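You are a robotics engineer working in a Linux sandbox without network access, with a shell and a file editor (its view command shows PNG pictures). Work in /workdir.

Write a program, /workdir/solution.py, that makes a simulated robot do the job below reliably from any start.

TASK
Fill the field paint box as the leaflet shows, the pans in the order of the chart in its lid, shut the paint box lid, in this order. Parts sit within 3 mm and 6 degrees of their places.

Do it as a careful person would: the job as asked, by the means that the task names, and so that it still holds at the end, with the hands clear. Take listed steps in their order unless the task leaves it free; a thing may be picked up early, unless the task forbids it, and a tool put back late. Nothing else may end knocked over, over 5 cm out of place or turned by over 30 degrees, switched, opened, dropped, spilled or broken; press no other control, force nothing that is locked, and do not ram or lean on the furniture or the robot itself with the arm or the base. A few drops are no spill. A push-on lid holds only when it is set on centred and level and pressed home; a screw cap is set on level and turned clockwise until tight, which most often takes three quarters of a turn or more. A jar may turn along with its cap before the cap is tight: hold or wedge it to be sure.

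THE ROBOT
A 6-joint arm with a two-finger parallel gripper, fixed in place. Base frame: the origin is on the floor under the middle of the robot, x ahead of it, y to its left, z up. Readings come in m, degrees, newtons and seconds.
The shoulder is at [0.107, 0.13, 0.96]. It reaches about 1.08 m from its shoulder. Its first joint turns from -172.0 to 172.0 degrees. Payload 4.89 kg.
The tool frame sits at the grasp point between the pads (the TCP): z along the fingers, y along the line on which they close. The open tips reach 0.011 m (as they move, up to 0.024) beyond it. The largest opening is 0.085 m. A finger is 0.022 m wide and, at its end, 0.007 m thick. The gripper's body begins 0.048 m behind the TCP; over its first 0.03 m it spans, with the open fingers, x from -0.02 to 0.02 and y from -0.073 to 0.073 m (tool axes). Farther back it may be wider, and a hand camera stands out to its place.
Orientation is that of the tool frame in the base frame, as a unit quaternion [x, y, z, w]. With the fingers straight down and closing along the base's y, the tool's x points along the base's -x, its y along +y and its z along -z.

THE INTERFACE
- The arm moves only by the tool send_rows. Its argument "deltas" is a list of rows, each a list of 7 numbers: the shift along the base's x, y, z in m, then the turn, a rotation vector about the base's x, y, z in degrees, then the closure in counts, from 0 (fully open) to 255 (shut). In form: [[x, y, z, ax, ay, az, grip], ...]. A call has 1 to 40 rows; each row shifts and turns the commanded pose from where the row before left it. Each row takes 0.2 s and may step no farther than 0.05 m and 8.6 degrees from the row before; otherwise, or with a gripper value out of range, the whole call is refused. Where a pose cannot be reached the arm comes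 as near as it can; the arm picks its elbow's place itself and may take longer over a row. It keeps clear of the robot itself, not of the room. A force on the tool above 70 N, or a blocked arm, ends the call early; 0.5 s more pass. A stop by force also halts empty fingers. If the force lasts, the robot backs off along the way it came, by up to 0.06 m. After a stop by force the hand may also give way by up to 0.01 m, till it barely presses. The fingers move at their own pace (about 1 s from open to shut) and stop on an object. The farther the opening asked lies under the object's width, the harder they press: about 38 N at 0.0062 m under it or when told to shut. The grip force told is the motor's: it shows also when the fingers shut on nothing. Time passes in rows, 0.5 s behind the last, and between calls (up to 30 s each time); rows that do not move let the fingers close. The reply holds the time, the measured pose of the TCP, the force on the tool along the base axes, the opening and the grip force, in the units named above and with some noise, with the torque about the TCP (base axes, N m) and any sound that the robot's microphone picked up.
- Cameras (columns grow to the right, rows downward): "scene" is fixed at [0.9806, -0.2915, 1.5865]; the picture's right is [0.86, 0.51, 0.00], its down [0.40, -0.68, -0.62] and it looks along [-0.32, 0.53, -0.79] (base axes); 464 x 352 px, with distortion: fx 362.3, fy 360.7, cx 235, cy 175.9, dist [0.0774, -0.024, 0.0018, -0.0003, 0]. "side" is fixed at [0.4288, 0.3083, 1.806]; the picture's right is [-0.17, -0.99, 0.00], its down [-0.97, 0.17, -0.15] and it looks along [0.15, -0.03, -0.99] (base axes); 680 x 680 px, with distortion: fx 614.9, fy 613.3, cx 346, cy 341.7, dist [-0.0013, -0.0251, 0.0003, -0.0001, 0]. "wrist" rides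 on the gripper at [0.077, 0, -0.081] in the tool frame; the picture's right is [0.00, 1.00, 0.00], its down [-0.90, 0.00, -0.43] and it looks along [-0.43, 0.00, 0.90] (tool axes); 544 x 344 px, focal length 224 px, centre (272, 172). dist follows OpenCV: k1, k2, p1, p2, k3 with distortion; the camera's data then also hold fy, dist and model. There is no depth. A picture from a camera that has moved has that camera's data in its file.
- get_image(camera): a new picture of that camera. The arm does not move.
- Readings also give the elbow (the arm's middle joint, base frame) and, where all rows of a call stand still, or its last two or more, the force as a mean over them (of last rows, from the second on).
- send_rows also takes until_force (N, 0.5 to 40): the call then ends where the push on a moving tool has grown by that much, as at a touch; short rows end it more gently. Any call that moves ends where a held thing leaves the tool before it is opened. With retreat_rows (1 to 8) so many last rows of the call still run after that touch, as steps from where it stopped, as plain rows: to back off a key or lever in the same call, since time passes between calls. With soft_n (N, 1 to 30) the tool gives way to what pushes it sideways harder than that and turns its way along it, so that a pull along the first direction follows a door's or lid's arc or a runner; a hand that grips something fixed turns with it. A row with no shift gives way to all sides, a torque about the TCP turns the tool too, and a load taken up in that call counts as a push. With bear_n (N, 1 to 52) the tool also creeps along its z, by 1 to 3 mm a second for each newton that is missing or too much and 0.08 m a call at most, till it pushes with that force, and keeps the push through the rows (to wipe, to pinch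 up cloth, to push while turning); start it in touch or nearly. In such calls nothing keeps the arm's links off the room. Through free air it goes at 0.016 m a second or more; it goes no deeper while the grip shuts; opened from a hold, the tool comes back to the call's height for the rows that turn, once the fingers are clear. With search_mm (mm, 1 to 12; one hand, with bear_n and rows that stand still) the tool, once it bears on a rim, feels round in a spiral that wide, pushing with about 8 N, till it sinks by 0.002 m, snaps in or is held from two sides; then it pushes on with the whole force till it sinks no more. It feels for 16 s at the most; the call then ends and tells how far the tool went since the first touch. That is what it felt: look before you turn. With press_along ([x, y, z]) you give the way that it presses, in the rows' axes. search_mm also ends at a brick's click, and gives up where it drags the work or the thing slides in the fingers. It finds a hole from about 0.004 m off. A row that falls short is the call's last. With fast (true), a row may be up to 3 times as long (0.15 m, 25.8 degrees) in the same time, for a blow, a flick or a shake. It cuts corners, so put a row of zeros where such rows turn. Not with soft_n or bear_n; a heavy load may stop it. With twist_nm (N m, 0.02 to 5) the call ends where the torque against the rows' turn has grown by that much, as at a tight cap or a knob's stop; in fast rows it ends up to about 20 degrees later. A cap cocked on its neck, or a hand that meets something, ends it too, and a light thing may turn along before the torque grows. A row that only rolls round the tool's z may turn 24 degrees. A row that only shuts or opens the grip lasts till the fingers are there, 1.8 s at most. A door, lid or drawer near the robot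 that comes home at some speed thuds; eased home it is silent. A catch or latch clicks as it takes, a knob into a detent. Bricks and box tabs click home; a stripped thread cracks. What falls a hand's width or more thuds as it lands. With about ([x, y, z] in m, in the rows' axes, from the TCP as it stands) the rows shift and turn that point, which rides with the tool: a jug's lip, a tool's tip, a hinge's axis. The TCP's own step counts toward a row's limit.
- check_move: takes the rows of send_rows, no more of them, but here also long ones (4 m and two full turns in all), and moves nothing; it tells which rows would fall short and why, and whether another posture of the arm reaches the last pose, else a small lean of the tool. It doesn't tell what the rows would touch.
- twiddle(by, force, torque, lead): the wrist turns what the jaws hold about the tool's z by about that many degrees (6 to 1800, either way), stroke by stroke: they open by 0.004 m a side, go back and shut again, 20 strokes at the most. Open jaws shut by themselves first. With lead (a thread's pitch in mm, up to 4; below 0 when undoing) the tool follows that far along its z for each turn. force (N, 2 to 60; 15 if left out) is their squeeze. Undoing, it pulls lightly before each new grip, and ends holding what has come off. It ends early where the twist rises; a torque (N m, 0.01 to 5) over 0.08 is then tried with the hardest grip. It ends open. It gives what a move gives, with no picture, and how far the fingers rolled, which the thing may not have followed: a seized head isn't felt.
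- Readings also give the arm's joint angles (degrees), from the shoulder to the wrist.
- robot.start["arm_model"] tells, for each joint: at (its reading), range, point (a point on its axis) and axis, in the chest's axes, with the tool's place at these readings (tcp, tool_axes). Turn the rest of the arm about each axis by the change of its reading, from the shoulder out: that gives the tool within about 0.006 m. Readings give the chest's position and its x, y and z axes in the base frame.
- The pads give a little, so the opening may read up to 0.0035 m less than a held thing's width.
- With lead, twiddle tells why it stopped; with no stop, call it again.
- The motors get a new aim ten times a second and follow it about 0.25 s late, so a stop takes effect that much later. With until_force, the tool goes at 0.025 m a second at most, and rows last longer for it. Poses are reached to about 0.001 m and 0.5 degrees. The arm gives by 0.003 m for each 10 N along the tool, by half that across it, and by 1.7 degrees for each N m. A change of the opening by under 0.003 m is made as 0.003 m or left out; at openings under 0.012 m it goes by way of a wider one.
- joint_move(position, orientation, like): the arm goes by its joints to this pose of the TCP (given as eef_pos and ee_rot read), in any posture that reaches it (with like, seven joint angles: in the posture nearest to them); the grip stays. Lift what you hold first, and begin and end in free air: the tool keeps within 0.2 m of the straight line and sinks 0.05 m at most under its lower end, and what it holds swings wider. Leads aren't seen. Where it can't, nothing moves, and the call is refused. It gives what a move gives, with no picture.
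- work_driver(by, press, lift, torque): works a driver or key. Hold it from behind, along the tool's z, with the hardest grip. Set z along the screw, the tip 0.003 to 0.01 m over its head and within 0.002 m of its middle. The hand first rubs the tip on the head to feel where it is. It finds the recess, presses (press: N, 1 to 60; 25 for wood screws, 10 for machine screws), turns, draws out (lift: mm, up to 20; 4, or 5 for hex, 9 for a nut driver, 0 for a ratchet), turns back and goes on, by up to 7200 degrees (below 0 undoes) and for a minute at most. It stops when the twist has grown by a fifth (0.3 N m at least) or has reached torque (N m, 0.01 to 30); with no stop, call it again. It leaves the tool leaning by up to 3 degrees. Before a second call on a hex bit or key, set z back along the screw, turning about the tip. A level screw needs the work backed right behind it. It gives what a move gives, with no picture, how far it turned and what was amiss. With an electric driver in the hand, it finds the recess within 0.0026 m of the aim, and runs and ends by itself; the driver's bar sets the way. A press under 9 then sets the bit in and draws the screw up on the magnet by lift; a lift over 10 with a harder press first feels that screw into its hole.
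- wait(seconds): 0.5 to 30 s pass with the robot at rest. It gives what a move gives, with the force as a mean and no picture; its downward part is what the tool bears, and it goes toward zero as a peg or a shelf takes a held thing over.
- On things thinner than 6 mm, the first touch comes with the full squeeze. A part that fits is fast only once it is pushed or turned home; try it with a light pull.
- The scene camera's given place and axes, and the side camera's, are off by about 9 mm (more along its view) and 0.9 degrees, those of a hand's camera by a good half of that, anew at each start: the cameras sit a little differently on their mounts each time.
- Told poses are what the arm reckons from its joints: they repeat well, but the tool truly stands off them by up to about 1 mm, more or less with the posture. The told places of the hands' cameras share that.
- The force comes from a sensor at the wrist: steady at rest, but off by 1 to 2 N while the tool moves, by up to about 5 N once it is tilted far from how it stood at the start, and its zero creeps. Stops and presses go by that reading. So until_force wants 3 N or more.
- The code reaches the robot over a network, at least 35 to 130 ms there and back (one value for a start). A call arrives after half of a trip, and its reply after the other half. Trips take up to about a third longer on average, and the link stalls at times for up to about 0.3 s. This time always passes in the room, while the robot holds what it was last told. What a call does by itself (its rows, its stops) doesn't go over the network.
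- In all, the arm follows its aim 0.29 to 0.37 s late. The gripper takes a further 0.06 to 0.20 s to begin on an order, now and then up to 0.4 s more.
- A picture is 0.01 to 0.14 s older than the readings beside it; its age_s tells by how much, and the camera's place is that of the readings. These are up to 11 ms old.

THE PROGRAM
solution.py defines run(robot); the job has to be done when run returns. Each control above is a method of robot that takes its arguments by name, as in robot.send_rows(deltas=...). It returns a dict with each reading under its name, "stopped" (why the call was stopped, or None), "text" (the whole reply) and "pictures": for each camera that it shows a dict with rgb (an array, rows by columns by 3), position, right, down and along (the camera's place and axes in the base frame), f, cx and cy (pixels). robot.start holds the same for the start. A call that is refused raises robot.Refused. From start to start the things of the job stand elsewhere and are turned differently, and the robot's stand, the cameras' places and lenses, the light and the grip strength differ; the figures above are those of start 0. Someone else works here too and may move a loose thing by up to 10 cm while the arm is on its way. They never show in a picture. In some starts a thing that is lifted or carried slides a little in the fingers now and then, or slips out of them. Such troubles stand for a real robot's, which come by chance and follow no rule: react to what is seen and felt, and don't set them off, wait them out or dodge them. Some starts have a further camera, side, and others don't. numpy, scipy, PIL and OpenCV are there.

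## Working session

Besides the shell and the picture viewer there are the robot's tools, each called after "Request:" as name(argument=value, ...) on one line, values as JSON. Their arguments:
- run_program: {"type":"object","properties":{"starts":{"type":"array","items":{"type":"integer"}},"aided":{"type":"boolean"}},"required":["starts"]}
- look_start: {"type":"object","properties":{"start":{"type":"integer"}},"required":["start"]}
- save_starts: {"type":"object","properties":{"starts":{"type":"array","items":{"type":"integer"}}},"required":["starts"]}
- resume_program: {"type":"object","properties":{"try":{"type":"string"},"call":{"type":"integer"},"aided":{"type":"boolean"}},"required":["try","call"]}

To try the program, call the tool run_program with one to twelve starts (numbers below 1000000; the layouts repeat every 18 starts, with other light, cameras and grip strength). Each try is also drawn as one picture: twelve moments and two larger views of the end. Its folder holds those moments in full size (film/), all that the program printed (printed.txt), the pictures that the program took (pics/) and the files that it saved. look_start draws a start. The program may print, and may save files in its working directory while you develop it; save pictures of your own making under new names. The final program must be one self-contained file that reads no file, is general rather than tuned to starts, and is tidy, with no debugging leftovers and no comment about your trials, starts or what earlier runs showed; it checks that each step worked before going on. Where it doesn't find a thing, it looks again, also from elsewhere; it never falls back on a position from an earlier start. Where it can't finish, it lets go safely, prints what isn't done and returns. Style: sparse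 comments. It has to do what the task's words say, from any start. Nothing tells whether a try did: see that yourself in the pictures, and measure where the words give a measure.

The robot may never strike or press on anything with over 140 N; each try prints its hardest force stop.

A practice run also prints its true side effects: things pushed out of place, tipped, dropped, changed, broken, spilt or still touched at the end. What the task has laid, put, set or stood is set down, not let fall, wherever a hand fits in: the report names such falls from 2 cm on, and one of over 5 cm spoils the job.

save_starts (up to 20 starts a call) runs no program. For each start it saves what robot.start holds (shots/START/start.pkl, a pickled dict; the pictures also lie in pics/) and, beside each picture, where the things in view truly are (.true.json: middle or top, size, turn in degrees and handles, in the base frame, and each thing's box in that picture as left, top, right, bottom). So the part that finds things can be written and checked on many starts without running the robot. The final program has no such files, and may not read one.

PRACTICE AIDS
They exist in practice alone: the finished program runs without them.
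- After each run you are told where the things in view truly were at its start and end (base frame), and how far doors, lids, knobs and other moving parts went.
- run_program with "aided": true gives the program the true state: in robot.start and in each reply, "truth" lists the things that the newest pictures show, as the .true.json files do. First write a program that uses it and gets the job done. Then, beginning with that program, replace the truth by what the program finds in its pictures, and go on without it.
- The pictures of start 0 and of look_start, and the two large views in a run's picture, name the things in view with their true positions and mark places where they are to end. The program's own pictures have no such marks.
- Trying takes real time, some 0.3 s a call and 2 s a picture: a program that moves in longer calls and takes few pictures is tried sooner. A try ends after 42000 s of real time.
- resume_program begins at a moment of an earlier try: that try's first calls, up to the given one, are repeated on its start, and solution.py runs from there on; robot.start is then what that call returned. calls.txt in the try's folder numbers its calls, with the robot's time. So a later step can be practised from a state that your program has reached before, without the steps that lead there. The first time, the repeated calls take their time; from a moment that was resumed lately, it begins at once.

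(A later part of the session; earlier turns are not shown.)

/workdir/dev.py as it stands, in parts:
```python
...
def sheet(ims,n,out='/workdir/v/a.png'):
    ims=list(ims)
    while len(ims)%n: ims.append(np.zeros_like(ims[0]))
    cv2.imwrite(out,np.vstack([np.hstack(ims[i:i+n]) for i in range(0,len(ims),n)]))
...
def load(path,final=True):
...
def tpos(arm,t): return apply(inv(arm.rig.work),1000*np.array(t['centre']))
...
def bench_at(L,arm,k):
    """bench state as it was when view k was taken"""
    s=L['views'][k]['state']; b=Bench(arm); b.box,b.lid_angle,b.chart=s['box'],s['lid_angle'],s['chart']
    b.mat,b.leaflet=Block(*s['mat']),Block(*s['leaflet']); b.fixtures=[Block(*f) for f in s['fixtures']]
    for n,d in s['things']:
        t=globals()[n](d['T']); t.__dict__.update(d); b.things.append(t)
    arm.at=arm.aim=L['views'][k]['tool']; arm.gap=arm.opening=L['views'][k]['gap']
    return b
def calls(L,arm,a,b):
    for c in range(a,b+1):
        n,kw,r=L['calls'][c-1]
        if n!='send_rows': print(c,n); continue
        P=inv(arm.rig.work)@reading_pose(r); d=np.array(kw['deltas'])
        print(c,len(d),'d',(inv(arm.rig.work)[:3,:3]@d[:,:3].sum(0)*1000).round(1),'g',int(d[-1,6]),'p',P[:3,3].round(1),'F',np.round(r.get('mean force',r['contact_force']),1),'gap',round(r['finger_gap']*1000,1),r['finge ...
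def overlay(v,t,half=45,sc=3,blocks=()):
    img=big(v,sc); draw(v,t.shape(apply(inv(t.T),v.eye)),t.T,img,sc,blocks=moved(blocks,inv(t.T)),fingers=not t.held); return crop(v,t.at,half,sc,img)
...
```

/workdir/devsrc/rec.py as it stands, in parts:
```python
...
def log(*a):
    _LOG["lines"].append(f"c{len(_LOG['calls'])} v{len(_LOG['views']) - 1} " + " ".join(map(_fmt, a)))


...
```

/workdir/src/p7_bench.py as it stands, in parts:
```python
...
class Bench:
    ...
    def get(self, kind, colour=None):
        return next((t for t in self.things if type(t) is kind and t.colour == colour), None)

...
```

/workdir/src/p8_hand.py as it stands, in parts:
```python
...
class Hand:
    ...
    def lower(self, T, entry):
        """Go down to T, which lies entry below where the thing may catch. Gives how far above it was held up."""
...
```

Request:
run_program(starts=[39,23,25,27,28,30,32,34], aided=true)

```text
start 39: the program ran to its end; ended at 1158 s after 571 calls; force stops 0; side effects: none; picture: runs/022_start39/film.png
truly, at the start (base frame, m): pan holder middle [0.578, 0.549, 0.768], turned -45.0 degrees; paint pan middle [0.467, 0.444, 0.757], turned -45.0 degrees; paint pan middle [0.876, 0.244, 0.757], turned 65.0 degrees; paint pan middle [0.709, 0.493, 0.757], turned -6.0 degrees; paint pan middle [0.518, 0.289, 0.757], turned -130.0 degrees; paint pan middle [0.785, 0.037, 0.757], turned 22.0 degrees; paint pan middle [0.419, 0.416, 0.757], turned 146.0 degrees; paint pan middle [0.773, 0.115, 0.757], turned 47.0 degrees; paint pan middle [0.288, 0.521, 0.746], turned -139.0 degrees; paint pan middle [0.762, 0.204, 0.757], turned -144.0 degrees; paint pan middle [0.503, 0.38, 0.757], turned 25.0 degrees; paint pan middle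 [0.46, 0.503, 0.757], turned -45.0 degrees; paint pan middle [0.92, 0.172, 0.757], turned 97.0 degrees; travel brush middle [0.931, 0.238, 0.762], turned -45.0 degrees; gouache tube middle [0.991, 0.266, 0.747], turned -34.0 degrees; small sponge middle [0.845, -0.028, 0.748], turned -43.0 degrees
truly, at the end (base frame, m): pan holder middle [0.652, 0.323, 0.764], turned -45.0 degrees; paint pan middle [0.626, 0.39, 0.764], turned -44.0 degrees; paint pan middle [0.646, 0.372, 0.764], turned 136.0 degrees; paint pan middle [0.663, 0.353, 0.764], turned 135.0 degrees; paint pan middle [0.682, 0.335, 0.764], turned -45.0 degrees; paint pan middle [0.7, 0.317, 0.764], turned -44.0 degrees; paint pan middle [0.719, 0.297, 0.764], turned 135.0 degrees; paint pan middle [0.584, 0.348, 0.764], turned 135.0 degrees; paint pan middle [0.603, 0.329, 0.764], turned -45.0 degrees; paint pan middle [0.621, 0.311, 0.764], turned -45.0 degrees; paint pan middle [0.64, 0.293, 0.764], turned -45.0 degrees; paint pan middle [0.658, 0.274, 0.764], turned -44.0 degrees; paint pan middle [0.677, 0.256, 0.764], turned 135.0 degrees; travel brush middle [0.586, 0.286, 0.761], turned -45.0 degrees; gouache tube middle [0.991, 0.265, 0.747], turned -37.0 degrees; small sponge middle [0.706, 0.227, 0.763], turned -45.0 degrees
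The paint tube is not stowed: it cannot be gripped
The paint tube is not stowed: it cannot be gripped
Not done: paint tube, shutting the lid.
cpu 196 calls 571 views 157

start 23: the program ran to its end; ended at 1267 s after 591 calls; force stops 1, the hardest at 70 N; side effects: none; picture: runs/022_start23/film.png
truly, at the start (base frame, m): pan holder middle [0.472, 0.655, 0.768], turned -45.0 degrees; paint pan middle [0.343, 0.655, 0.757], turned -143.0 degrees; paint pan middle [0.673, 0.25, 0.757], turned -105.0 degrees; paint pan middle [0.382, 0.433, 0.757], turned -72.0 degrees; paint pan middle [0.48, 0.309, 0.757], turned -135.0 degrees; paint pan middle [0.945, 0.235, 0.746], turned -43.0 degrees; paint pan middle [0.221, 0.572, 0.752], turned 64.0 degrees; paint pan middle [0.81, 0.299, 0.757], turned -145.0 degrees; paint pan middle [0.36, 0.493, 0.757], turned 78.0 degrees; paint pan middle [0.688, 0.494, 0.757], turned 46.0 degrees; paint pan middle [0.61, 0.629, 0.757], turned -173.0 degrees; paint pan middle [0.274, 0.601, 0.757], turned -125.0 degrees; paint pan middle [0.843, 0.112, 0.746], turned -38.0 degrees; travel brush middle [0.825, 0.344, 0.762], turned -45.0 degrees; gouache tube middle [0.732, 0.289, 0.757], turned -26.0 degrees; small sponge middle [0.92, 0.335, 0.757], turned 102.0 degrees
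truly, at the end (base frame, m): pan holder middle [0.545, 0.43, 0.764], turned -45.0 degrees; paint pan middle [0.521, 0.497, 0.764], turned -45.0 degrees; paint pan middle [0.539, 0.478, 0.764], turned -45.0 degrees; paint pan middle [0.557, 0.46, 0.764], turned -45.0 degrees; paint pan middle [0.576, 0.441, 0.764], turned -45.0 degrees; paint pan middle [0.594, 0.424, 0.764], turned -45.0 degrees; paint pan middle [0.613, 0.405, 0.764], turned -46.0 degrees; paint pan middle [0.478, 0.455, 0.764], turned -45.0 degrees; paint pan middle [0.497, 0.436, 0.764], turned 135.0 degrees; paint pan middle [0.534, 0.399, 0.764], turned 135.0 degrees; paint pan middle [0.551, 0.381, 0.764], turned 135.0 degrees; paint pan middle [0.57, 0.363, 0.764], turned -45.0 degrees; travel brush middle [0.481, 0.393, 0.761], turned -45.0 degrees; gouache tube middle [0.555, 0.318, 0.761], turned -45.0 degrees; small sponge middle [0.597, 0.335, 0.763], turned 135.0 degrees; water cup middle [0.643, 0.376, 0.764], turned -152.0 degrees
The box is filled and shut.
cpu 185 calls 591 views 157

start 25: the program ran to its end; ended at 1169 s after 591 calls; force stops 0; side effects: none; picture: runs/022_start25/film.png
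truly, at the start (base frame, m): pan holder middle [0.613, 0.514, 0.768], turned -45.0 degrees; paint pan middle [0.47, 0.499, 0.757], turned -86.0 degrees; paint pan middle [0.771, 0.01, 0.757], turned 138.0 degrees; paint pan middle [0.556, 0.349, 0.757], turned -81.0 degrees; paint pan middle [0.636, 0.168, 0.757], turned -175.0 degrees; paint pan middle [0.855, -0.066, 0.754], turned -103.0 degrees; paint pan middle [0.402, 0.4, 0.757], turned -127.0 degrees; paint pan middle [0.823, 0.085, 0.757], turned -124.0 degrees; paint pan middle [0.465, 0.358, 0.757], turned -45.0 degrees; paint pan middle [0.756, 0.119, 0.757], turned 15.0 degrees; paint pan middle [0.521, 0.281, 0.757], turned -31.0 degrees; paint pan middle [0.46, 0.6, 0.746], turned -161.0 degrees; paint pan middle [1.02, 0.1, 0.755], turned 83.0 degrees; travel brush middle [0.967, 0.203, 0.762], turned -45.0 degrees; gouache tube middle [0.908, 0.162, 0.757], turned -34.0 degrees; small sponge middle [0.853, 0.019, 0.759], turned 141.0 degrees
truly, at the end (base frame, m): pan holder middle [0.687, 0.289, 0.764], turned -45.0 degrees; paint pan middle [0.662, 0.356, 0.764], turned -45.0 degrees; paint pan middle [0.681, 0.338, 0.764], turned 135.0 degrees; paint pan middle [0.7, 0.32, 0.764], turned -45.0 degrees; paint pan middle [0.718, 0.302, 0.764], turned 135.0 degrees; paint pan middle [0.736, 0.283, 0.764], turned -45.0 degrees; paint pan middle [0.754, 0.264, 0.764], turned 135.0 degrees; paint pan middle [0.62, 0.314, 0.764], turned 135.0 degrees; paint pan middle [0.639, 0.295, 0.764], turned -45.0 degrees; paint pan middle [0.658, 0.277, 0.764], turned 135.0 degrees; paint pan middle [0.676, 0.259, 0.764], turned -45.0 degrees; paint pan middle [0.694, 0.24, 0.764], turned 135.0 degrees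; paint pan middle [0.712, 0.222, 0.764], turned -45.0 degrees; travel brush middle [0.62, 0.253, 0.761], turned -46.0 degrees; gouache tube middle [0.696, 0.177, 0.761], turned -45.0 degrees; small sponge middle [0.741, 0.192, 0.763], turned 135.0 degrees
The box is filled and shut.
cpu 160 calls 591 views 146

start 27: the program ran to its end; ended at 1288 s after 622 calls; force stops 0; side effects: none; picture: runs/022_start27/film.png
truly, at the start (base frame, m): pan holder middle [0.542, 0.514, 0.768], turned -45.0 degrees; paint pan middle [0.382, 0.499, 0.757], turned 169.0 degrees; paint pan middle [0.75, 0.047, 0.757], turned -132.0 degrees; paint pan middle [0.628, 0.1, 0.757], turned -33.0 degrees; paint pan middle [0.682, 0.124, 0.757], turned 95.0 degrees; paint pan middle [0.815, 0.011, 0.757], turned -118.0 degrees; paint pan middle [0.393, 0.382, 0.757], turned -179.0 degrees; paint pan middle [0.767, 0.124, 0.757], turned 79.0 degrees; paint pan middle [0.32, 0.452, 0.753], turned 94.0 degrees; paint pan middle [0.865, 0.314, 0.754], turned -9.0 degrees; paint pan middle [0.479, 0.242, 0.757], turned 124.0 degrees; paint pan middle [0.438, 0.464, 0.757], turned -112.0 degrees; paint pan middle [0.855, 0.03, 0.757], turned 146.0 degrees; travel brush middle [0.896, 0.203, 0.762], turned -45.0 degrees; gouache tube middle [0.838, 0.127, 0.757], turned 126.0 degrees; small sponge middle [0.909, 0.095, 0.759], turned -31.0 degrees
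truly, at the end (base frame, m): pan holder middle [0.616, 0.288, 0.764], turned -45.0 degrees; paint pan middle [0.592, 0.356, 0.764], turned 135.0 degrees; paint pan middle [0.61, 0.337, 0.764], turned -45.0 degrees; paint pan middle [0.629, 0.318, 0.764], turned -45.0 degrees; paint pan middle [0.647, 0.301, 0.764], turned 135.0 degrees; paint pan middle [0.666, 0.281, 0.764], turned -45.0 degrees; paint pan middle [0.683, 0.263, 0.764], turned 135.0 degrees; paint pan middle [0.549, 0.313, 0.764], turned 135.0 degrees; paint pan middle [0.568, 0.294, 0.764], turned 135.0 degrees; paint pan middle [0.586, 0.276, 0.764], turned 135.0 degrees; paint pan middle [0.605, 0.258, 0.764], turned 135.0 degrees; paint pan middle [0.623, 0.24, 0.764], turned 135.0 degrees; paint pan middle [0.642, 0.221, 0.764], turned 135.0 degrees; travel brush middle [0.551, 0.252, 0.761], turned -45.0 degrees; gouache tube middle [0.626, 0.177, 0.761], turned -45.0 degrees; small sponge middle [0.671, 0.192, 0.763], turned -46.0 degrees
The box is filled and shut.
cpu 199 calls 622 views 159

start 28: the program ran to its end; ended at 1095 s after 532 calls; force stops 0; side effects: none; picture: runs/022_start28/film.png
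truly, at the start (base frame, m): pan holder middle [0.472, 0.655, 0.768], turned -45.0 degrees; paint pan middle [0.342, 0.588, 0.757], turned 116.0 degrees; paint pan middle [0.728, 0.217, 0.757], turned -99.0 degrees; paint pan middle [0.406, 0.474, 0.757], turned -125.0 degrees; paint pan middle [0.675, 0.541, 0.757], turned -131.0 degrees; paint pan middle [0.796, 0.043, 0.746], turned -64.0 degrees; paint pan middle [0.245, 0.591, 0.753], turned -112.0 degrees; paint pan middle [0.78, 0.319, 0.757], turned -118.0 degrees; paint pan middle [0.29, 0.528, 0.757], turned -159.0 degrees; paint pan middle [0.702, 0.491, 0.757], turned -98.0 degrees; paint pan middle [0.453, 0.349, 0.757], turned 19.0 degrees; paint pan middle [0.362, 0.632, 0.757], turned -53.0 degrees; paint pan middle [0.842, 0.205, 0.755], turned -159.0 degrees; travel brush middle [0.825, 0.344, 0.762], turned -45.0 degrees; gouache tube middle [0.611, 0.186, 0.757], turned -130.0 degrees; small sponge middle [0.871, 0.262, 0.759], turned 53.0 degrees
truly, at the end (base frame, m): pan holder middle [0.545, 0.43, 0.764], turned -45.0 degrees; paint pan middle [0.521, 0.497, 0.764], turned 135.0 degrees; paint pan middle [0.539, 0.479, 0.764], turned -46.0 degrees; paint pan middle [0.558, 0.46, 0.764], turned -45.0 degrees; paint pan middle [0.575, 0.442, 0.764], turned -45.0 degrees; paint pan middle [0.594, 0.424, 0.764], turned -45.0 degrees; paint pan middle [0.613, 0.404, 0.764], turned 135.0 degrees; paint pan middle [0.478, 0.455, 0.764], turned -45.0 degrees; paint pan middle [0.497, 0.437, 0.764], turned -46.0 degrees; paint pan middle [0.533, 0.4, 0.764], turned -45.0 degrees; paint pan middle [0.552, 0.381, 0.764], turned -45.0 degrees; paint pan middle [0.57, 0.363, 0.764], turned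 134.0 degrees; travel brush middle [0.481, 0.393, 0.761], turned -44.0 degrees; gouache tube middle [0.555, 0.318, 0.761], turned -46.0 degrees; small sponge middle [0.601, 0.332, 0.763], turned -45.0 degrees; water cup middle [0.643, 0.376, 0.764], turned -77.0 degrees
The box is filled and shut.
cpu 158 calls 532 views 136

start 30: the program ran to its end; ended at 1135 s after 553 calls; force stops 0; side effects: none; picture: runs/022_start30/film.png
truly, at the start (base frame, m): pan holder middle [0.507, 0.62, 0.768], turned -45.0 degrees; paint pan middle [0.334, 0.575, 0.757], turned -34.0 degrees; paint pan middle [0.832, 0.294, 0.757], turned 51.0 degrees; paint pan middle [0.45, 0.472, 0.757], turned -45.0 degrees; paint pan middle [0.744, 0.472, 0.757], turned -103.0 degrees; paint pan middle [0.971, 0.29, 0.746], turned -135.0 degrees; paint pan middle [0.302, 0.51, 0.757], turned 172.0 degrees; paint pan middle [0.919, 0.346, 0.746], turned 53.0 degrees; paint pan middle [0.359, 0.465, 0.757], turned -45.0 degrees; paint pan middle [0.553, 0.243, 0.757], turned 133.0 degrees; paint pan middle [0.651, 0.575, 0.757], turned -133.0 degrees; paint pan middle [0.375, 0.721, 0.746], turned -169.0 degrees; paint pan middle [0.823, 0.115, 0.755], turned -93.0 degrees; travel brush middle [0.861, 0.309, 0.762], turned -45.0 degrees; gouache tube middle [0.801, 0.223, 0.757], turned -61.0 degrees; small sponge middle [0.902, 0.196, 0.759], turned -125.0 degrees
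truly, at the end (base frame, m): pan holder middle [0.582, 0.395, 0.764], turned -45.0 degrees; paint pan middle [0.556, 0.463, 0.764], turned -45.0 degrees; paint pan middle [0.575, 0.444, 0.764], turned 135.0 degrees; paint pan middle [0.594, 0.425, 0.764], turned -45.0 degrees; paint pan middle [0.63, 0.388, 0.764], turned -46.0 degrees; paint pan middle [0.649, 0.37, 0.764], turned 136.0 degrees; paint pan middle [0.515, 0.42, 0.764], turned 135.0 degrees; paint pan middle [0.533, 0.401, 0.764], turned -45.0 degrees; paint pan middle [0.551, 0.383, 0.764], turned 135.0 degrees; paint pan middle [0.57, 0.365, 0.764], turned -45.0 degrees; paint pan middle [0.588, 0.346, 0.764], turned 135.0 degrees; paint pan middle [0.607, 0.328, 0.764], turned -45.0 degrees; travel brush middle [0.516, 0.357, 0.761], turned -45.0 degrees; gouache tube middle [0.591, 0.283, 0.761], turned -45.0 degrees; small sponge middle [0.635, 0.298, 0.763], turned 135.0 degrees; water cup middle [0.676, 0.341, 0.764], turned -148.0 degrees
The box is filled and shut.
cpu 132 calls 553 views 142

start 32: the program ran to its end; ended at 1306 s after 598 calls; force stops 0; side effects: none; picture: runs/022_start32/film.png
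truly, at the start (base frame, m): pan holder middle [0.578, 0.549, 0.768], turned -45.0 degrees; paint pan middle [0.454, 0.536, 0.757], turned -110.0 degrees; paint pan middle [0.874, 0.238, 0.757], turned -38.0 degrees; paint pan middle [0.69, 0.506, 0.757], turned 56.0 degrees; paint pan middle [0.7, 0.115, 0.757], turned -2.0 degrees; paint pan middle [1.05, 0.177, 0.746], turned -45.0 degrees; paint pan middle [0.336, 0.507, 0.746], turned 133.0 degrees; paint pan middle [0.804, 0.118, 0.757], turned -45.0 degrees; paint pan middle [0.472, 0.382, 0.757], turned 43.0 degrees; paint pan middle [0.856, 0.358, 0.757], turned 100.0 degrees; paint pan middle [0.518, 0.279, 0.757], turned -5.0 degrees; paint pan middle [0.382, 0.572, 0.746], turned -102.0 degrees; paint pan middle [1.017, 0.253, 0.746], turned 113.0 degrees; travel brush middle [0.931, 0.238, 0.762], turned -45.0 degrees; gouache tube middle [0.822, 0.187, 0.757], turned 85.0 degrees; small sponge middle [0.894, 0.014, 0.748], turned 153.0 degrees
truly, at the end (base frame, m): pan holder middle [0.651, 0.323, 0.764], turned -45.0 degrees; paint pan middle [0.626, 0.39, 0.764], turned -45.0 degrees; paint pan middle [0.645, 0.372, 0.764], turned -45.0 degrees; paint pan middle [0.663, 0.353, 0.764], turned 134.0 degrees; paint pan middle [0.681, 0.335, 0.764], turned -45.0 degrees; paint pan middle [0.7, 0.317, 0.764], turned -45.0 degrees; paint pan middle [0.718, 0.298, 0.764], turned 135.0 degrees; paint pan middle [0.584, 0.348, 0.764], turned -45.0 degrees; paint pan middle [0.602, 0.329, 0.764], turned 136.0 degrees; paint pan middle [0.621, 0.311, 0.764], turned 135.0 degrees; paint pan middle [0.639, 0.293, 0.764], turned -45.0 degrees; paint pan middle [0.658, 0.274, 0.764], turned 135.0 degrees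; paint pan middle [0.676, 0.256, 0.764], turned -45.0 degrees; travel brush middle [0.586, 0.286, 0.761], turned -45.0 degrees; gouache tube middle [0.661, 0.212, 0.761], turned -46.0 degrees; small sponge middle [0.706, 0.226, 0.763], turned 135.0 degrees
The box is filled and shut.
cpu 156 calls 598 views 157

start 34: the program ran to its end; ended at 1048 s after 522 calls; force stops 0; side effects: none; picture: runs/022_start34/film.png
truly, at the start (base frame, m): pan holder middle [0.507, 0.62, 0.768], turned -45.0 degrees; paint pan middle [0.357, 0.669, 0.746], turned 42.0 degrees; paint pan middle [0.684, 0.139, 0.757], turned -45.0 degrees; paint pan middle [0.444, 0.444, 0.757], turned -157.0 degrees; paint pan middle [0.775, 0.386, 0.757], turned -33.0 degrees; paint pan middle [0.858, 0.169, 0.757], turned 22.0 degrees; paint pan middle [0.292, 0.534, 0.757], turned 54.0 degrees; paint pan middle [0.621, 0.118, 0.752], turned -38.0 degrees; paint pan middle [0.359, 0.465, 0.757], turned -45.0 degrees; paint pan middle [0.639, 0.197, 0.757], turned -135.0 degrees; paint pan middle [0.611, 0.567, 0.757], turned -110.0 degrees; paint pan middle [0.366, 0.523, 0.757], turned -89.0 degrees; paint pan middle [0.849, 0.069, 0.746], turned 167.0 degrees; travel brush middle [0.861, 0.309, 0.762], turned -45.0 degrees; gouache tube middle [0.729, 0.226, 0.757], turned 20.0 degrees; small sponge middle [0.943, 0.309, 0.757], turned -95.0 degrees
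truly, at the end (base frame, m): pan holder middle [0.581, 0.394, 0.764], turned -45.0 degrees; paint pan middle [0.555, 0.462, 0.764], turned 135.0 degrees; paint pan middle [0.574, 0.443, 0.764], turned -45.0 degrees; paint pan middle [0.593, 0.424, 0.764], turned -45.0 degrees; paint pan middle [0.611, 0.406, 0.764], turned -45.0 degrees; paint pan middle [0.629, 0.387, 0.764], turned -45.0 degrees; paint pan middle [0.648, 0.37, 0.764], turned -45.0 degrees; paint pan middle [0.513, 0.42, 0.764], turned 135.0 degrees; paint pan middle [0.532, 0.401, 0.764], turned -45.0 degrees; paint pan middle [0.55, 0.382, 0.764], turned -45.0 degrees; paint pan middle [0.569, 0.363, 0.764], turned -45.0 degrees; paint pan middle [0.587, 0.345, 0.764], turned 135.0 degrees; paint pan middle [0.606, 0.327, 0.764], turned 135.0 degrees; travel brush middle [0.516, 0.358, 0.761], turned -45.0 degrees; gouache tube middle [0.591, 0.282, 0.761], turned -45.0 degrees; small sponge middle [0.635, 0.298, 0.763], turned 135.0 degrees
The box is filled and shut.
cpu 134 calls 522 views 137
```

```bash
cd /workdir; timeout 200 python rep.py 022 2>&1 | cut -c1-200 | grep -v "cannot be gripped"; timeout 200 python verdict.py 022 2>&1 | cut -c1-220; grep -E "==|plan|TROUBLE|stroke" runs/022_start39/log.txt | grep -A40 "== paint tube" | head -14 | cut -c1-150
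```

```text
--- 022_start23 The box is filled and shut. | cpu 185 calls 591 views 157
   looks 27 | [0.9 0.2 -0.1] [0.6 -0.7 -0.2] [1.0 0.1 0.0] [-0.5 -0.3 -0.1] | lid ('1.00', '18.27', True) ['[0.1 0.2 0.2] [-0.2 -0.1 0.1]']
     c92 v32 pan1: it could not be lifted
     c174 v53 pan4: the grip did not hold
     c218 v66 pan5: it slipped out
     c385 v111 pan10: a move was cut short (stopped in row 21: the hel
     c476 v134 sponge: it could not be lifted
--- 022_start25 The box is filled and shut. | cpu 160 calls 591 views 146
   looks 21 | [0.4 0.4 -0.2] [0.9 -0.0 -0.0] [-1.5 -0.3 0.0] [-0.5 -0.4 0.0] | lid ('0.81', '16.17', True) ['[-0.3 0.1 0.1] [-0.2 -0.0 -0.1]']
     c233 v67 pan6: a move was cut short (stopped in row 17: the hel
     v72 pan6 slid
     v144 final paint pan 4 0.00 [-1.6 -0.6 0.7] False
--- 022_start27 The box is filled and shut. | cpu 199 calls 622 views 159
   looks 24 | [0.6 0.1 -0.1] [0.4 -0.0 -0.1] [-0.5 -0.4 0.0] [-0.6 0.4 0.2] | lid ('0.44', '17.86', True) ['[0.2 0.1 0.2] [-0.2 -0.0 0.1]']
     c381 v109 pan11: a move was cut short (stopped in row 15: the hel
     c453 v122 pan11: it does not go down
--- 022_start28 The box is filled and shut. | cpu 158 calls 532 views 136
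   looks 20 | [0.3 -0.1 -0.2] [0.7 -0.3 -0.2] [1.6 -0.6 -0.1] [2.1 -0.5 -0.1] [1.5 -1.0 0.0] [-0.4 -1.0 -0.1] | lid ('-0.00', '25.70', True) ['[-0.2 0.2 0.3] [-0.2 -0.1 -0.0]']
     v85 pan8 slid
     c328 v90 pan9: a move was cut short (stopped in row 12: the hel
     v134 final water cup None 0.00 [0.3 -0.1 -0.2] False
     v134 final sponge None 0.00 [1.6 -0.6 -0.1] False
--- 022_start30 The box is filled and shut. | cpu 132 calls 553 views 142
   looks 21 | [-1.7 -0.8 -0.3] [-1.0 -0.6 -0.3] [-0.1 0.0 -0.1] [1.1 -0.5 -0.1] [0.5 -0.8 0.0] [0.2 0.2 0.2] [0.3 0.0 0.2] | lid ('0.25', '16.59', True) ['[-0.0 0.1 0.1] [-0.1 -0.1 0.0]']
     v140 final water cup None 0.00 [-1.7 -0.8 -0.3] False
     v140 final sponge None 0.00 [-0.1 0.0 -0.1] False
     v140 final paint tube None 0.00 [0.2 0.2 0.2] False
     v140 final paint pan 3 0.00 [-0.5 -0.5 0.9] False
--- 022_start32 The box is filled and shut. | cpu 156 calls 598 views 157
   looks 25 | [0.6 0.2 -0.0] [2.1 1.1 -0.0] [1.6 -0.9 -0.4] [2.1 -0.7 -0.4] [1.0 -0.6 0.0] [0.5 -1.0 -0.6] | lid ('0.10', '14.06', True) ['[-0.4 0.3 0.4] [-0.2 -0.0 -0.0]']
     c48 v20 holder: it could not be lifted
     v37 pan1 slid
     c153 v47 pan2: a move was cut short (stopped in row 10: the hel
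     v82 pan5 slid
     v155 final water cup None 0.00 [0.6 0.2 -0.0] False
     v155 final sponge None 0.00 [1.6 -0.9 -0.4] False
     v155 final paint pan 3 0.00 [0.1 -0.6 0.8] False
     v155 final paint pan 4 0.00 [0.3 -0.6 0.4] False
--- 022_start34 The box is filled and shut. | cpu 134 calls 522 views 137
   looks 20 | [0.1 -0.9 -0.2] [2.2 0.3 -0.2] [-0.7 -0.1 -0.2] [0.5 -0.0 -0.2] [-0.0 0.0 -0.0] [0.3 -1.6 -0.3] | lid ('0.04', '13.74', True) ['[0.3 0.1 0.6] [-0.1 0.0 0.0]']
     v135 final water cup None 0.00 [0.1 -0.9 -0.2] False
     v135 final sponge None 0.00 [-0.7 -0.1 -0.2] False
   looks 33 | [0.8 -0.6 0.3] [1.4 -0.1 0.3] [0.5 0.1 -0.1] [0.4 0.0 -0.1] [0.5 -0.7 0.0] | lid [] ['[0.2 -0.1 0.2] [-0.2 -0.0 0.1]']
     c147 v43 pan2: a move was cut short (stopped in row 11: the hel
     c542 v144 tube: gave up
     v146 final water cup None 0.00 [0.8 -0.6 0.3] False
     v146 final sponge None 0.00 [0.5 0.1 -0.1] False
     c571 v156 tube: gave up
23  holder [-1.4  0.1] z13.0 0 sponge [-3.8 -0.2] z12.0 0 brush [0.2 1.2] z10.0 0 tube [-0.9  0.5] z10.0 0 | pans 12 max [ 1.1  0.4 13.   1.   0. ]
25  holder [-0.7  0.8] z13.0 0 sponge [-0.3  0.5] z12.0 0 brush [-1.9  0.5] z10.0 -1 tube [-0.9  0.5] z10.0 0 | pans 12 max [ 1.1  0.4 13.   0.   0. ]
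27  holder [0.  0.1] z13.0 0 sponge [-0.3  0.5] z12.0 -1 brush [-0.5  0.5] z10.0 0 tube [-0.2  1.2] z10.0 0 | pans 12 max [ 1.1  1.  13.   0.   0. ]
28  holder [-1.4  0.1] z13.0 0 sponge [ 0.4 -0.2] z12.0 0 brush [ 0.2 -0.2] z10.0 1 tube [-1.6 -0.2] z10.0 -1 | pans 12 max [ 0.4  1.  13.   1.   0. ]
30  holder [-0.7  0.8] z13.0 0 sponge [-0.3  0.5] z12.0 0 brush [0.9 0.5] z10.0 0 tube [-0.2 -0.2] z10.0 0 | pans 12 max [ 1.1  0.4 13.   1.   0. ]
32  holder [-0.7 -0.6] z13.0 0 sponge [ 0.4 -0.2] z12.0 0 brush [ 0.2 -0.2] z10.0 0 tube [-0.9  0.5] z10.0 -1 | pans 12 max [ 1.1  0.4 13.   1.   0. ]
34  holder [-0.7 -0.6] z13.0 0 sponge [-1.  -0.2] z12.0 0 brush [-0.5  0.5] z10.0 0 tube [-0.2 -0.2] z10.0 0 | pans 12 max [ 0.4  0.4 13.   0.   0. ]
39  holder [0.  0.1] z13.0 0 sponge [-0.3  0.5] z12.0 0 brush [ 0.2 -0.2] z10.0 0 tube [195.  271.3] z-4.0 8 | pans 12 max [ 1.  1. 13.  1.  0.]
c475 v128 == paint tube None (None [258.4 210.7 -3.2] 0.87 2 False 41.31)
c488 v128 stroke [-24.7 24.7 0.0] -1.01 [0.7 1.0 3.1] 85.00 15.00
c495 v130 == paint tube None None
c499 v132 == paint tube None (None [258.3 210.7 -3.5] 0.86 2 False 40.08)
c510 v132 stroke [-9.1 33.8 0.0] -0.56 [-0.8 0.6 1.9] 85.00 15.00
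c517 v134 == paint tube None None
c521 v136 == paint tube None (None [258.6 209.9 -3.3] 0.82 2 False 37.55)
c521 v136 TROUBLE it cannot be gripped
c526 v138 == paint tube None (None [258.6 210.2 -3.5] 0.80 2 False 37.58)
c526 v138 TROUBLE it cannot be gripped
c531 v140 == paint tube None (None [258.7 210.1 -3.6] 0.81 2 False 38.71)
c531 v140 TROUBLE it cannot be gripped
c536 v142 == paint tube None (None [258.6 210.1 -3.6] 0.81 2 False 37.94)
c536 v142 TROUBLE it cannot be gripped
```

```bash
cd /workdir && python - <<'EOF'
from dev import *
L,arm,V=load('022_start23')
for i,c in enumerate(L['calls']):
    s=c[2].get('stopped')
    if s and 'force' in s.lower() or s and '70' in s: print(i+1,s[:150])
EOF
grep -E "sponge" -A8 runs/022_start23/log.txt | cut -c1-160 | head -50
```

```text
590 stopped in row 3: the force on the tool passed its limit at 70 N (the readings are from after the stop); the commanded pose is now the measured one
c448 v127 == sponge None (None [308.4 210.5 5.8] 1.00 2 False 17.74)
c448 v127 plan sponge None 8.88 34.00 50.00 [290.0 -10.0 8.5]
c451 v128 pregrasp 0.99 [0.0 0.1 -0.0] [-0.8 -0.8 1.4]
c454 v128 gripped 27.50 12.00 [-0.2 -0.5 0.5] 34.00 34.00
c455 v129 held 0.54 [0.1 0.0 -0.0] [-0.0 -0.0 -0.1] 27.50 12.00
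c455 v129 held 0.54 [0.1 0.0 0.0] [0.2 0.1 -0.1] 27.50 12.00
c456 v129 drop 0.69 0.30 [-0.2 0.1 0.0]
c458 v130 held 0.48 [-0.1 0.0 -0.0] [0.0 0.1 -0.1] 23.50 5.90
c458 v130 drop 0.69 0.30 [-0.2 0.1 0.0]
c461 v130 down False [0.8 0.2 -0.4] [0.4 0.1 0.4] 10.91
c468 v132 == sponge None (None [290.0 -10.5 8.5] 0.98 2 True 0.00)
c468 v132 plan sponge None 0.00 44 60 False
c471 v133 pregrasp 0.98 [0.4 -0.1 0.0] [-0.0 -0.0 0.4]
c474 v133 gripped 37.20 5.70 [-0.8 -0.8 1.5] 44 44
c475 v134 held 0.54 [0.4 -0.0 0.0] [-0.0 0.0 -0.2] 37.20 5.70
c475 v134 held 0.61 [-0.2 -0.0 1.0] [0.2 1.9 -0.3] 37.20 5.70
c476 v134 TROUBLE it could not be lifted
c483 v136 == sponge None (None [290.5 -10.7 8.5] 0.99 2 True 0.00)
c483 v136 plan sponge None 0.00 44 60 False
c486 v137 pregrasp 1.00 [0.2 -0.2 -0.0] [-0.0 0.0 -0.1]
c489 v137 gripped 31.50 5.30 [-0.3 -0.2 0.8] 44 44
c490 v138 held 0.51 [1.8 -0.0 -0.0] [0.0 0.0 0.7] 31.50 5.30
c490 v138 held 0.55 [0.9 0.0 1.3] [0.3 1.1 0.1] 31.50 5.30
c491 v138 drop 0.65 0.30 [-0.1 0.3 0.0]
c493 v139 held 0.62 [1.4 0.1 -0.8] [-0.1 -0.3 0.4] 31.50 5.70
c493 v139 track box [0.3 0.2 -0.2 0.0 -0.0 -0.0] 0.96 1.00 (118 17)
c493 v139 track holder [0.2 0.8 0.1 0.0 0.0 -0.2] 0.91 45
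--
c569 v155 final sponge None 0.98 [0.6 -0.7 -0.2] True
c569 v155 final brush None 1.00 [1.0 0.1 0.0] True
c569 v155 final paint tube None 0.86 [-0.5 -0.3 -0.1] True
c569 v155 final paint pan 0 1.00 [-0.3 0.5 1.1] True
c569 v155 final paint pan 1 1.00 [-0.2 0.4 1.0] True
c569 v155 final paint pan 2 1.00 [-0.2 0.1 1.1] True
c569 v155 final paint pan 3 0.92 [0.1 0.0 0.9] True
c569 v155 final paint pan 4 1.00 [0.6 0.3 0.3] True
c569 v155 final paint pan 5 1.00 [0.4 0.0 1.6] True
```

```bash
cd /workdir && python - <<'EOF' | cut -c1-150
from dev import *
L,arm,V=load('022_start23')
calls(L,arm,570,591)
for i,c in enumerate(L['calls']):
    if i>560:
        if c[2].get('heard'): print(i+1,'heard',c[2]['heard'])
        for u in c[2].get('truth') or []:
            if 'sponge' in u['name'] and c[0]=='get_image': print(i+1,tpos(arm,u),u['yaw'],u['tilt'])
print(L['calls'][589][1], L['calls'][589][2]['text'][:700])
EOF
grep -E "press|lid" runs/022_start23/log.txt
```

```text
570 3 d [0. 0. 0.] g 153 p [ 81.3 -20.1  92.5] F [-0.6  0.9  0.9] gap 34.0 0.1  
571 11 d [-81.7 155.  100.8] g 153 p [ -0.5 135.5 193.3] F [ 0.1 -0.2  0.4] gap 34.0 0.1  
572 10 d [ -0.1  -0.1 -40. ] g 153 p [ -0.4 135.4 153.3] F [ 0.2 -0.1  0.1] gap 34.0 0.0  
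573 40 d [   0.5 -203.9 -101.1] g 153 p [  0.8 -68.5  52.5] F [-1.5 -1.1  0.4] gap 34.4 0.1  
574 11 d [ -0.1 -16.   -0.1] g 153 p [ -0.1 -84.8  52.5] F [-1.4 -0.6  0.6] gap 34.0 0.0  
575 4 d [  0. -10.  45.] g 153 p [ -0.6 -94.9  96.6] F [-1.5 -0.2  0.8] gap 34.0 0.1  
576 16 d [  4.9 147.6 132. ] g 153 p [  5.   52.3 229.1] F [0.4 0.1 0.2] gap 34.0 0.0  
577 3 d [0. 0. 0.] g 120 p [  5.   52.3 229.1] F [0.5 0.3 0. ] gap 45.1 0.1  
578 get_image
579 3 d [0. 0. 0.] g 255 p [  5.   52.3 229.1] F [0.5 0.2 0. ] gap 0.0 18.2  
580 15 d [  -4.8 -114.6 -147.9] g 255 p [ -0.3 -61.8  81.1] F [-0.   0.   0.8] gap 0.0 18.2  
581 9 d [  0.   0. -18.] g 255 p [  0.2 -61.7  63.1] F [-0.6 -0.   0.2] gap 0.0 18.5  
582 5 d [ 0.   0.  -1.5] g 255 p [ -0.  -61.5  62.4] F [-0.4  0.3  0.2] gap 0.0 18.5  
583 5 d [ 0.  -0.1 -1.6] g 255 p [ -0.  -61.5  60. ] F [ 0.  -0.7  0.3] gap 0.0 18.5  
584 5 d [ 0.   0.  -1.5] g 255 p [  0.1 -61.6  58.6] F [ 0.2 -0.4  0.3] gap 0.0 19.1  
585 5 d [ 0.1 -0.1 -1.5] g 255 p [ -0.2 -62.2  57.9] F [ 0.2 -0.3  2.1] gap 0.0 18.9  
586 5 d [ 0.   0.  -1.6] g 255 p [ -0.1 -62.3  57.4] F [-0.4 -0.8  4.9] gap 0.0 13.4  
587 5 d [ 0.   0.  -1.5] g 255 p [  0.1 -62.3  57.1] F [-0.8 -1.2  6.8] gap 0.0 13.1  
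588 5 d [ 0.   0.  -1.5] g 255 p [  0.1 -62.3  56.6] F [-1.5 -1.6  9.6] gap 0.0 13.0  
589 5 d [ 0.   0.  -1.5] g 255 p [  0.1 -62.   56. ] F [-2.  -2.1 12.1] gap 0.0 12.9  
590 5 d [-0.   0.1 -6.3] g 255 p [  0.2 -62.4  52.2] F [-4.8 -3.5 18.5] gap 0.0 12.8 stopped in row 3: the force on the tool passed its limit at 70 N 
591 6 d [ -0.1   0.6 149. ] g 255 p [  0.3 -61.9 200.6] F [-0.2 -0.4  0.4] gap 0.0 18.5  
565 [ 79.91 -17.51  12.3 ] 135.0 0
567 [ 79.91 -17.51  12.3 ] 135.0 0
569 [ 79.91 -17.51  12.3 ] 135.0 0
578 [ 79.91 -17.51  12.3 ] 135.0 0
590 heard click
{'deltas': [[0.0001, 0.0001, -0.0063, 0.05, 0.18, 0.15, 255], [-0.0, -0.0, -0.0, 0.0, -0.0, 0.0, 255], [-0.0, -0.0, -0.0, 0.0, -0.0, 0.0, 255], [-0.0,
eef_pos: [0.5089, 0.3597, 0.8029]
ee_rot: [0.379, 0.926, 0.001, -0.001]
contact_force: [0.1, 0.2, 1.6]
mean force: [-4.75, -3.5, 18.48]
ft_torque: [0.06, -0.07, 0.02]
finger_gap: 0.0
finger_force: 12.8
joint angles: [25.2, 27.7, 0.0, 110.4, 138.0, 89.8, 69.7]
elbow: [0.236, 0.09, 1.3359]
joints allow a turn about the tool's z of: [100.0, -240.0]
chest position: [-0.0002, 0.0001, 0.9599]
chest axes: [[1.0, 0.0, 0.0], [0.0, 1.0, 0.0], [0.0, 0.0, 1.0]]
heard: click
stops so far: 1, the hardest at 70 N
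stopped in row 3: the force on the tool passed its limit at 70 N (the readings are from after the stop); the commanded pose is now the measured one
c578 v156 lid open 0.03
c582 v156 press 0 11.20 0.00 
c583 v156 press 0 8.80 0.13 
c584 v156 press 0 7.40 0.12 
c585 v156 press 0 6.70 1.89 
c586 v156 press 0 6.20 4.65 
c587 v156 press 0 5.90 6.64 
c588 v156 press 0 5.40 9.35 
c589 v156 press 0 4.80 11.85 
c590 v156 press 0 1.00 18.27 click
```

```bash
cd /workdir && grep -E "^c(49[0-9]|50[0-9]) " runs/022_start23/log.txt | cut -c1-140; python - <<'EOF' | cut -c1-150
from dev import *
L,arm,V=load('022_start23')
calls(L,arm,488,503)
for i,c in enumerate(L['calls']):
    if 440<i<520:
        for u in c[2].get('truth') or []:
            if 'sponge' in u['name'] and c[0]=='get_image': print(i+1,tpos(arm,u),u['yaw'],u['tilt'],u['size'])
b=bench_at(L,arm,155); t=b.get(Sponge)
ims=[]
for k in (140,155):
    ims.append(overlay(V[k],t,70,3))
L2,arm2,V2=load('022_start25'); b2=bench_at(L2,arm2,len(V2)-2); ims.append(overlay(V2[len(V2)-2],b2.get(Sponge),70,3))
sheet(ims,3)
EOF
```

```text
c490 v138 held 0.51 [1.8 -0.0 -0.0] [0.0 0.0 0.7] 31.50 5.30
c490 v138 held 0.55 [0.9 0.0 1.3] [0.3 1.1 0.1] 31.50 5.30
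c491 v138 drop 0.65 0.30 [-0.1 0.3 0.0]
c493 v139 held 0.62 [1.4 0.1 -0.8] [-0.1 -0.3 0.4] 31.50 5.70
c493 v139 track box [0.3 0.2 -0.2 0.0 -0.0 -0.0] 0.96 1.00 (118 17)
c493 v139 track holder [0.2 0.8 0.1 0.0 0.0 -0.2] 0.91 45
c493 v139 drop 0.65 0.30 [-0.1 0.3 0.0]
c499 v139 down False [-0.1 -0.1 0.3] [-0.4 -0.3 -0.2] 10.95
c503 v140 track box [-0.0 -0.1 -0.1 -0.0 -0.0 0.0] 0.91 1.00 (155 27)
c503 v140 track holder [0.2 -0.3 -0.1 0.0 -0.0 0.2] 0.86 59
c503 v140 verify 1.00 [-2.3 -0.3 0.1] (2.30 0.45)
c508 v142 == brush None (None [234.6 150.3 11.1] 0.97 2 False 0.12)
c508 v142 plan brush None 0.12 11.00 27.00 False
488 8 d [  0.   0. -15.] g 75 p [291.  -10.9  29.6] F [-0.4  0.1  0.4] gap 60.1 0.1  
489 3 d [0. 0. 0.] g 159 p [290.1 -10.8  30.9] F [-0.3 -0.2  0.8] gap 31.5 5.3  
490 get_image
491 6 d [-0.1 -0.1 30. ] g 159 p [290.3 -10.9  60. ] F [-0.2  0.2 -0.1] gap 31.5 5.2  
492 17 d [-208.5   -6.4   -8. ] g 159 p [ 81.7 -17.6  52.5] F [-0.1 -0.3  0.3] gap 31.5 5.7  
493 get_image
494 3 d [ 0.4  0.2 -3. ] g 159 p [ 81.7 -17.6  49.4] F [ 0.4 -0.4  0.3] gap 31.5 4.6  
495 5 d [0.1 0.1 0. ] g 159 p [ 82.9 -16.9  49.2] F [-0.2 -0.2 -0.2] gap 31.5 5.7  
496 5 d [-0.1 -0.1  0. ] g 159 p [ 82.9 -16.9  49.5] F [ 0.2 -0.1  0.4] gap 31.5 5.5  
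497 5 d [-0.1 -0.  -0.1] g 159 p [ 82.1 -17.4  48.7] F [-0.2  0.  -0.1] gap 31.5 5.4  
498 5 d [0. 0. 0.] g 159 p [ 82.2 -17.4  48.8] F [-0.2 -0.   0. ] gap 31.5 5.3  
499 17 d [  0.1   0.1 -13.3] g 159 p [ 82.  -17.4  35.5] F [-0.3 -0.1  0.4] gap 31.5 5.1  
500 3 d [0. 0. 0.] g 110 p [ 82.  -17.3  35.5] F [-0.1 -0.2  0.1] gap 48.1 0.1  
501 6 d [ 0.1  0.1 30. ] g 110 p [ 82.  -17.   65.6] F [-0.4  0.4  0.6] gap 48.1 0.1  
502 3 d [0. 0. 0.] g 90 p [ 82.  -17.   65.5] F [-0.5  0.1  0.7] gap 55.2 0.1  
503 get_image
443 [308.09 211.1    6.3 ] 102.0 18 [0.034, 0.044, 0.017]
446 [308.09 211.1    6.3 ] 102.0 18 [0.034, 0.044, 0.017]
448 [308.09 211.1    6.3 ] 102.0 18 [0.034, 0.044, 0.017]
451 [308.09 211.1    6.3 ] 102.0 18 [0.034, 0.044, 0.017]
455 [308.09 211.1    6.3 ] 102.0 18 [0.034, 0.044, 0.017]
458 [289.21 -10.24  30.3 ] 105.0 1 [0.034, 0.044, 0.017]
466 [289.21 -10.24   8.3 ] 105.0 0 [0.034, 0.044, 0.017]
468 [289.21 -10.24   8.3 ] 105.0 0 [0.034, 0.044, 0.017]
471 [289.21 -10.24   8.3 ] 105.0 0 [0.034, 0.044, 0.017]
475 [290.62 -10.24   9.3 ] 105.0 0 [0.034, 0.044, 0.017]
481 [290.62 -10.24   8.3 ] 105.0 0 [0.034, 0.044, 0.017]
483 [290.62 -10.24   8.3 ] 105.0 0 [0.034, 0.044, 0.017]
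486 [290.62 -10.24   8.3 ] 105.0 0 [0.034, 0.044, 0.017]
490 [288.5   -9.53   9.3 ] 105.0 0 [0.034, 0.044, 0.017]
493 [ 79.91 -17.51  30.3 ] 134.0 0 [0.034, 0.044, 0.017]
503 [ 79.91 -17.51  12.3 ] 135.0 0 [0.034, 0.044, 0.017]
506 [ 79.91 -17.51  12.3 ] 135.0 0 [0.034, 0.044, 0.017]
508 [ 79.91 -17.51  12.3 ] 135.0 0 [0.034, 0.044, 0.017]
511 [ 79.91 -17.51  12.3 ] 135.0 0 [0.034, 0.044, 0.017]
515 [ 79.91 -17.51  12.3 ] 135.0 0 [0.034, 0.044, 0.017]
518 [ 79.91 -17.51  12.3 ] 135.0 0 [0.034, 0.044, 0.017]
```

View /workdir/v/a.png

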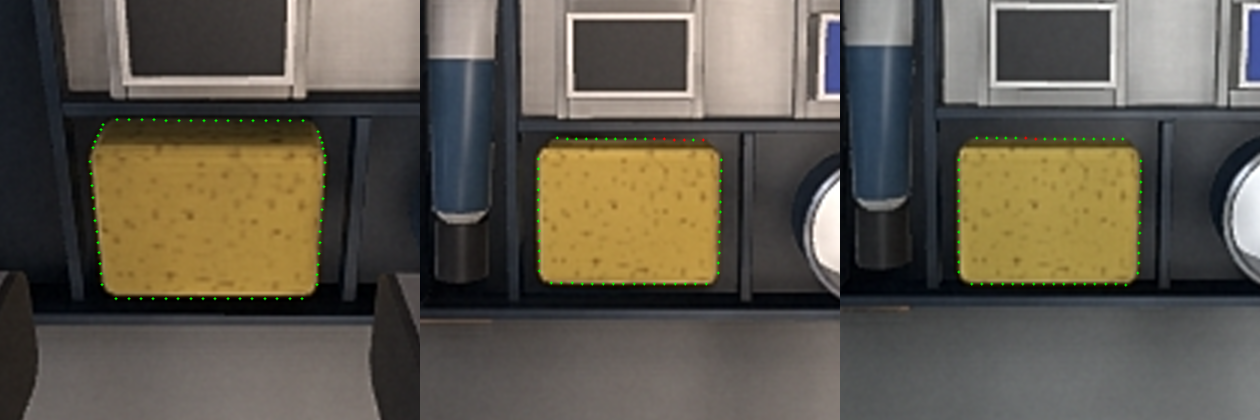

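```bash
cd /workdir && python - <<'EOF' | cut -c1-400
import glob,re,pickle,collections,numpy as np
D=collections.defaultdict(list)
for d in sorted(glob.glob('runs/02[012]_start*')+glob.glob('runs/01[78]_start*')):
    cur=None
    for l in open(d+'/log.txt'):
        w=l.split()
        if len(w)>3 and w[2]=='plan': cur=w[4] if w[3] in('paint','pan','water') else w[3]
        if len(w)>3 and w[2]=='verify': D[cur].append(float(w[-2][1:]))
for k,v in D.items(): print(k,len(v),np.percentile(v,[50,90]).round(1),np.sort(v)[-8:].round(1))
M=[]
for d in sorted(glob.glob('runs/02[012]_start*')):
    L=pickle.load(open(d+'/log.pkl','rb')); T,h=L['views'][-1]['state']['mat']; M.append(np.r_[T[:2,3]-h[:2],T[:2,3]+h[:2]])
print(np.array(M).T)
EOF
grep -h -o "falls short[^\"]\{0,200\}" -r runs/00[1-9]*/printed.txt 2>/dev/null | head -3
```

```text
holder 27 [0.4 0.7] [0.6 0.6 0.7 0.7 0.7 0.8 0.9 3.8]
pan 312 [0.8 1.4] [1.7 1.7 1.7 1.8 1.8 1.8 2.  2.2]
cup 26 [0.6 1.2] [0.9 0.9 1.  1.  1.1 1.3 1.4 1.7]
sponge 27 [0.6 1.6] [0.9 0.9 1.  1.6 1.6 1.7 2.  2.3]
brush 34 [1.  2.2] [1.8 1.9 2.  2.1 2.2 2.3 2.3 2.5]
tube 33 [0.7 1.7] [1.5 1.6 1.6 1.7 1.7 1.7 2.7 3.4]
[[-340.   -340.   -340.   -340.   -340.   -341.25 -340.   -340.   -340.
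  -340.   -341.25 -341.25 -341.25 -341.25 -340.   -341.25]
 [-141.25 -141.25 -141.25 -141.25 -142.5  -142.5  -141.25 -141.25 -141.25
  -141.25 -142.5  -142.5  -142.5  -141.25 -141.25 -142.5 ]
 [ 341.25  340.    340.    340.    341.25  341.25  340.    340.    340.
   341.25  341.25  341.25  341.25  341.25  340.    341.25]
 [ 201.25  200.    200.    198.75  201.25  202.5   200.    200.    198.75
   200.    201.25  201.25  201.25  201.25  200.    201.25]]
```

```bash
cd /workdir && python - <<'EOF' | cut -c1-220
import glob
for d in sorted(glob.glob('runs/02[12]_start*')+glob.glob('runs/01[4578]_start*')):
    P=[l.split() for l in open(d+'/log.txt') if ' press ' in l]
    P=[p for p in P if float(p[5])>2.5 or p[-1]=='click']
    if P: print(d[5:],' '.join(f"{float(p[4]):.1f}:{float(p[5]):.0f}{'*' if p[-1]=='click' else ''}" for p in P))
EOF
```

```text
014_start0 5.3:4 4.8:6 3.0:6 1.3:6*
014_start2 6.2:3 5.9:4 5.3:7 5.1:8 0.5:15*
014_start4 5.3:4 4.0:3 2.7:2*
014_start7 5.5:3 5.0:6 4.2:8 2.4:7 1.1:7*
015_start1 5.3:3 4.4:6 3.9:7 1.8:6 0.2:6* 0.2:9 0.2:11 -0.0:26
015_start17 6.4:3 5.9:5 5.4:7 4.9:10 3.4:10 2.0:10* 0.8:18
015_start3 5.8:4 4.9:6 4.4:8 3.1:8 1.4:8* 0.4:10 0.3:14
015_start5 5.3:3 4.5:5 2.5:5 1.7:5* 0.3:6 0.3:9 0.3:12 0.1:28
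015_start6 5.6:3 5.1:5 3.8:6 2.4:6 0.7:7* 0.7:9 0.5:23
015_start8 6.5:3 6.1:5 5.7:8 5.2:10 1.0:13*
015_start9 5.7:4 5.2:7 4.8:9 2.7:8 1.1:8* 0.8:10 0.6:25
017_start17 6.8:3 6.5:4 5.5:8 5.3:9 0.9:12*
017_start3 5.6:4 5.2:6 4.4:8 3.0:8 1.1:9* 0.4:11 0.4:12
017_start6 5.2:4 4.8:6 3.3:6 2.0:7* 0.8:6 0.4:8 0.3:22
018_start10 5.1:4 4.5:6 4.1:8 2.7:9 1.2:9* 0.1:9 0.1:12 -0.1:28
018_start11 5.8:4 5.1:6 3.3:6 2.2:6* 0.9:8 0.8:11 0.6:25
018_start12 6.5:3 6.0:6 5.7:9 5.2:11 0.9:14*
018_start13 5.7:4 5.3:7 4.5:10 4.1:13 0.1:18*
018_start14 6.3:4 5.9:6 5.0:9 0.5:11* 0.4:13
018_start15 5.5:4 4.8:6 2.5:6 1.1:6* 0.7:8 0.7:11 0.5:26
018_start16 5.3:4 4.5:5 3.0:6 1.1:5* 0.8:7 0.7:10 0.3:24
021_start19 5.9:3 5.0:5 3.2:6 2.2:6* 0.8:6 0.7:9 0.7:11 0.5:26
021_start21 6.1:4 5.6:6 4.9:8 4.4:11 0.3:14*
021_start24 5.8:4 5.3:6 4.8:8 4.4:11 0.0:14*
021_start29 3.8:4 2.5:4* 1.1:5 1.0:8 1.0:10 0.8:24
022_start23 6.2:5 5.9:7 5.4:9 4.8:12 1.0:18*
022_start25 6.3:4 5.7:7 5.3:9 4.8:11 0.8:16*
022_start27 6.2:4 5.8:7 5.3:10 4.8:12 0.4:18*
022_start28 5.9:4 5.2:6 4.4:9 3.0:9 1.9:9 0.5:9* 0.1:11 -0.0:26
022_start30 6.0:4 5.0:7 4.5:10 4.3:11 0.2:17*
022_start32 5.8:3 5.4:6 5.0:8 4.4:11 0.1:14*
022_start34 5.5:4 4.7:6 4.2:8 2.7:9 1.3:9* 0.1:11 0.0:14
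```

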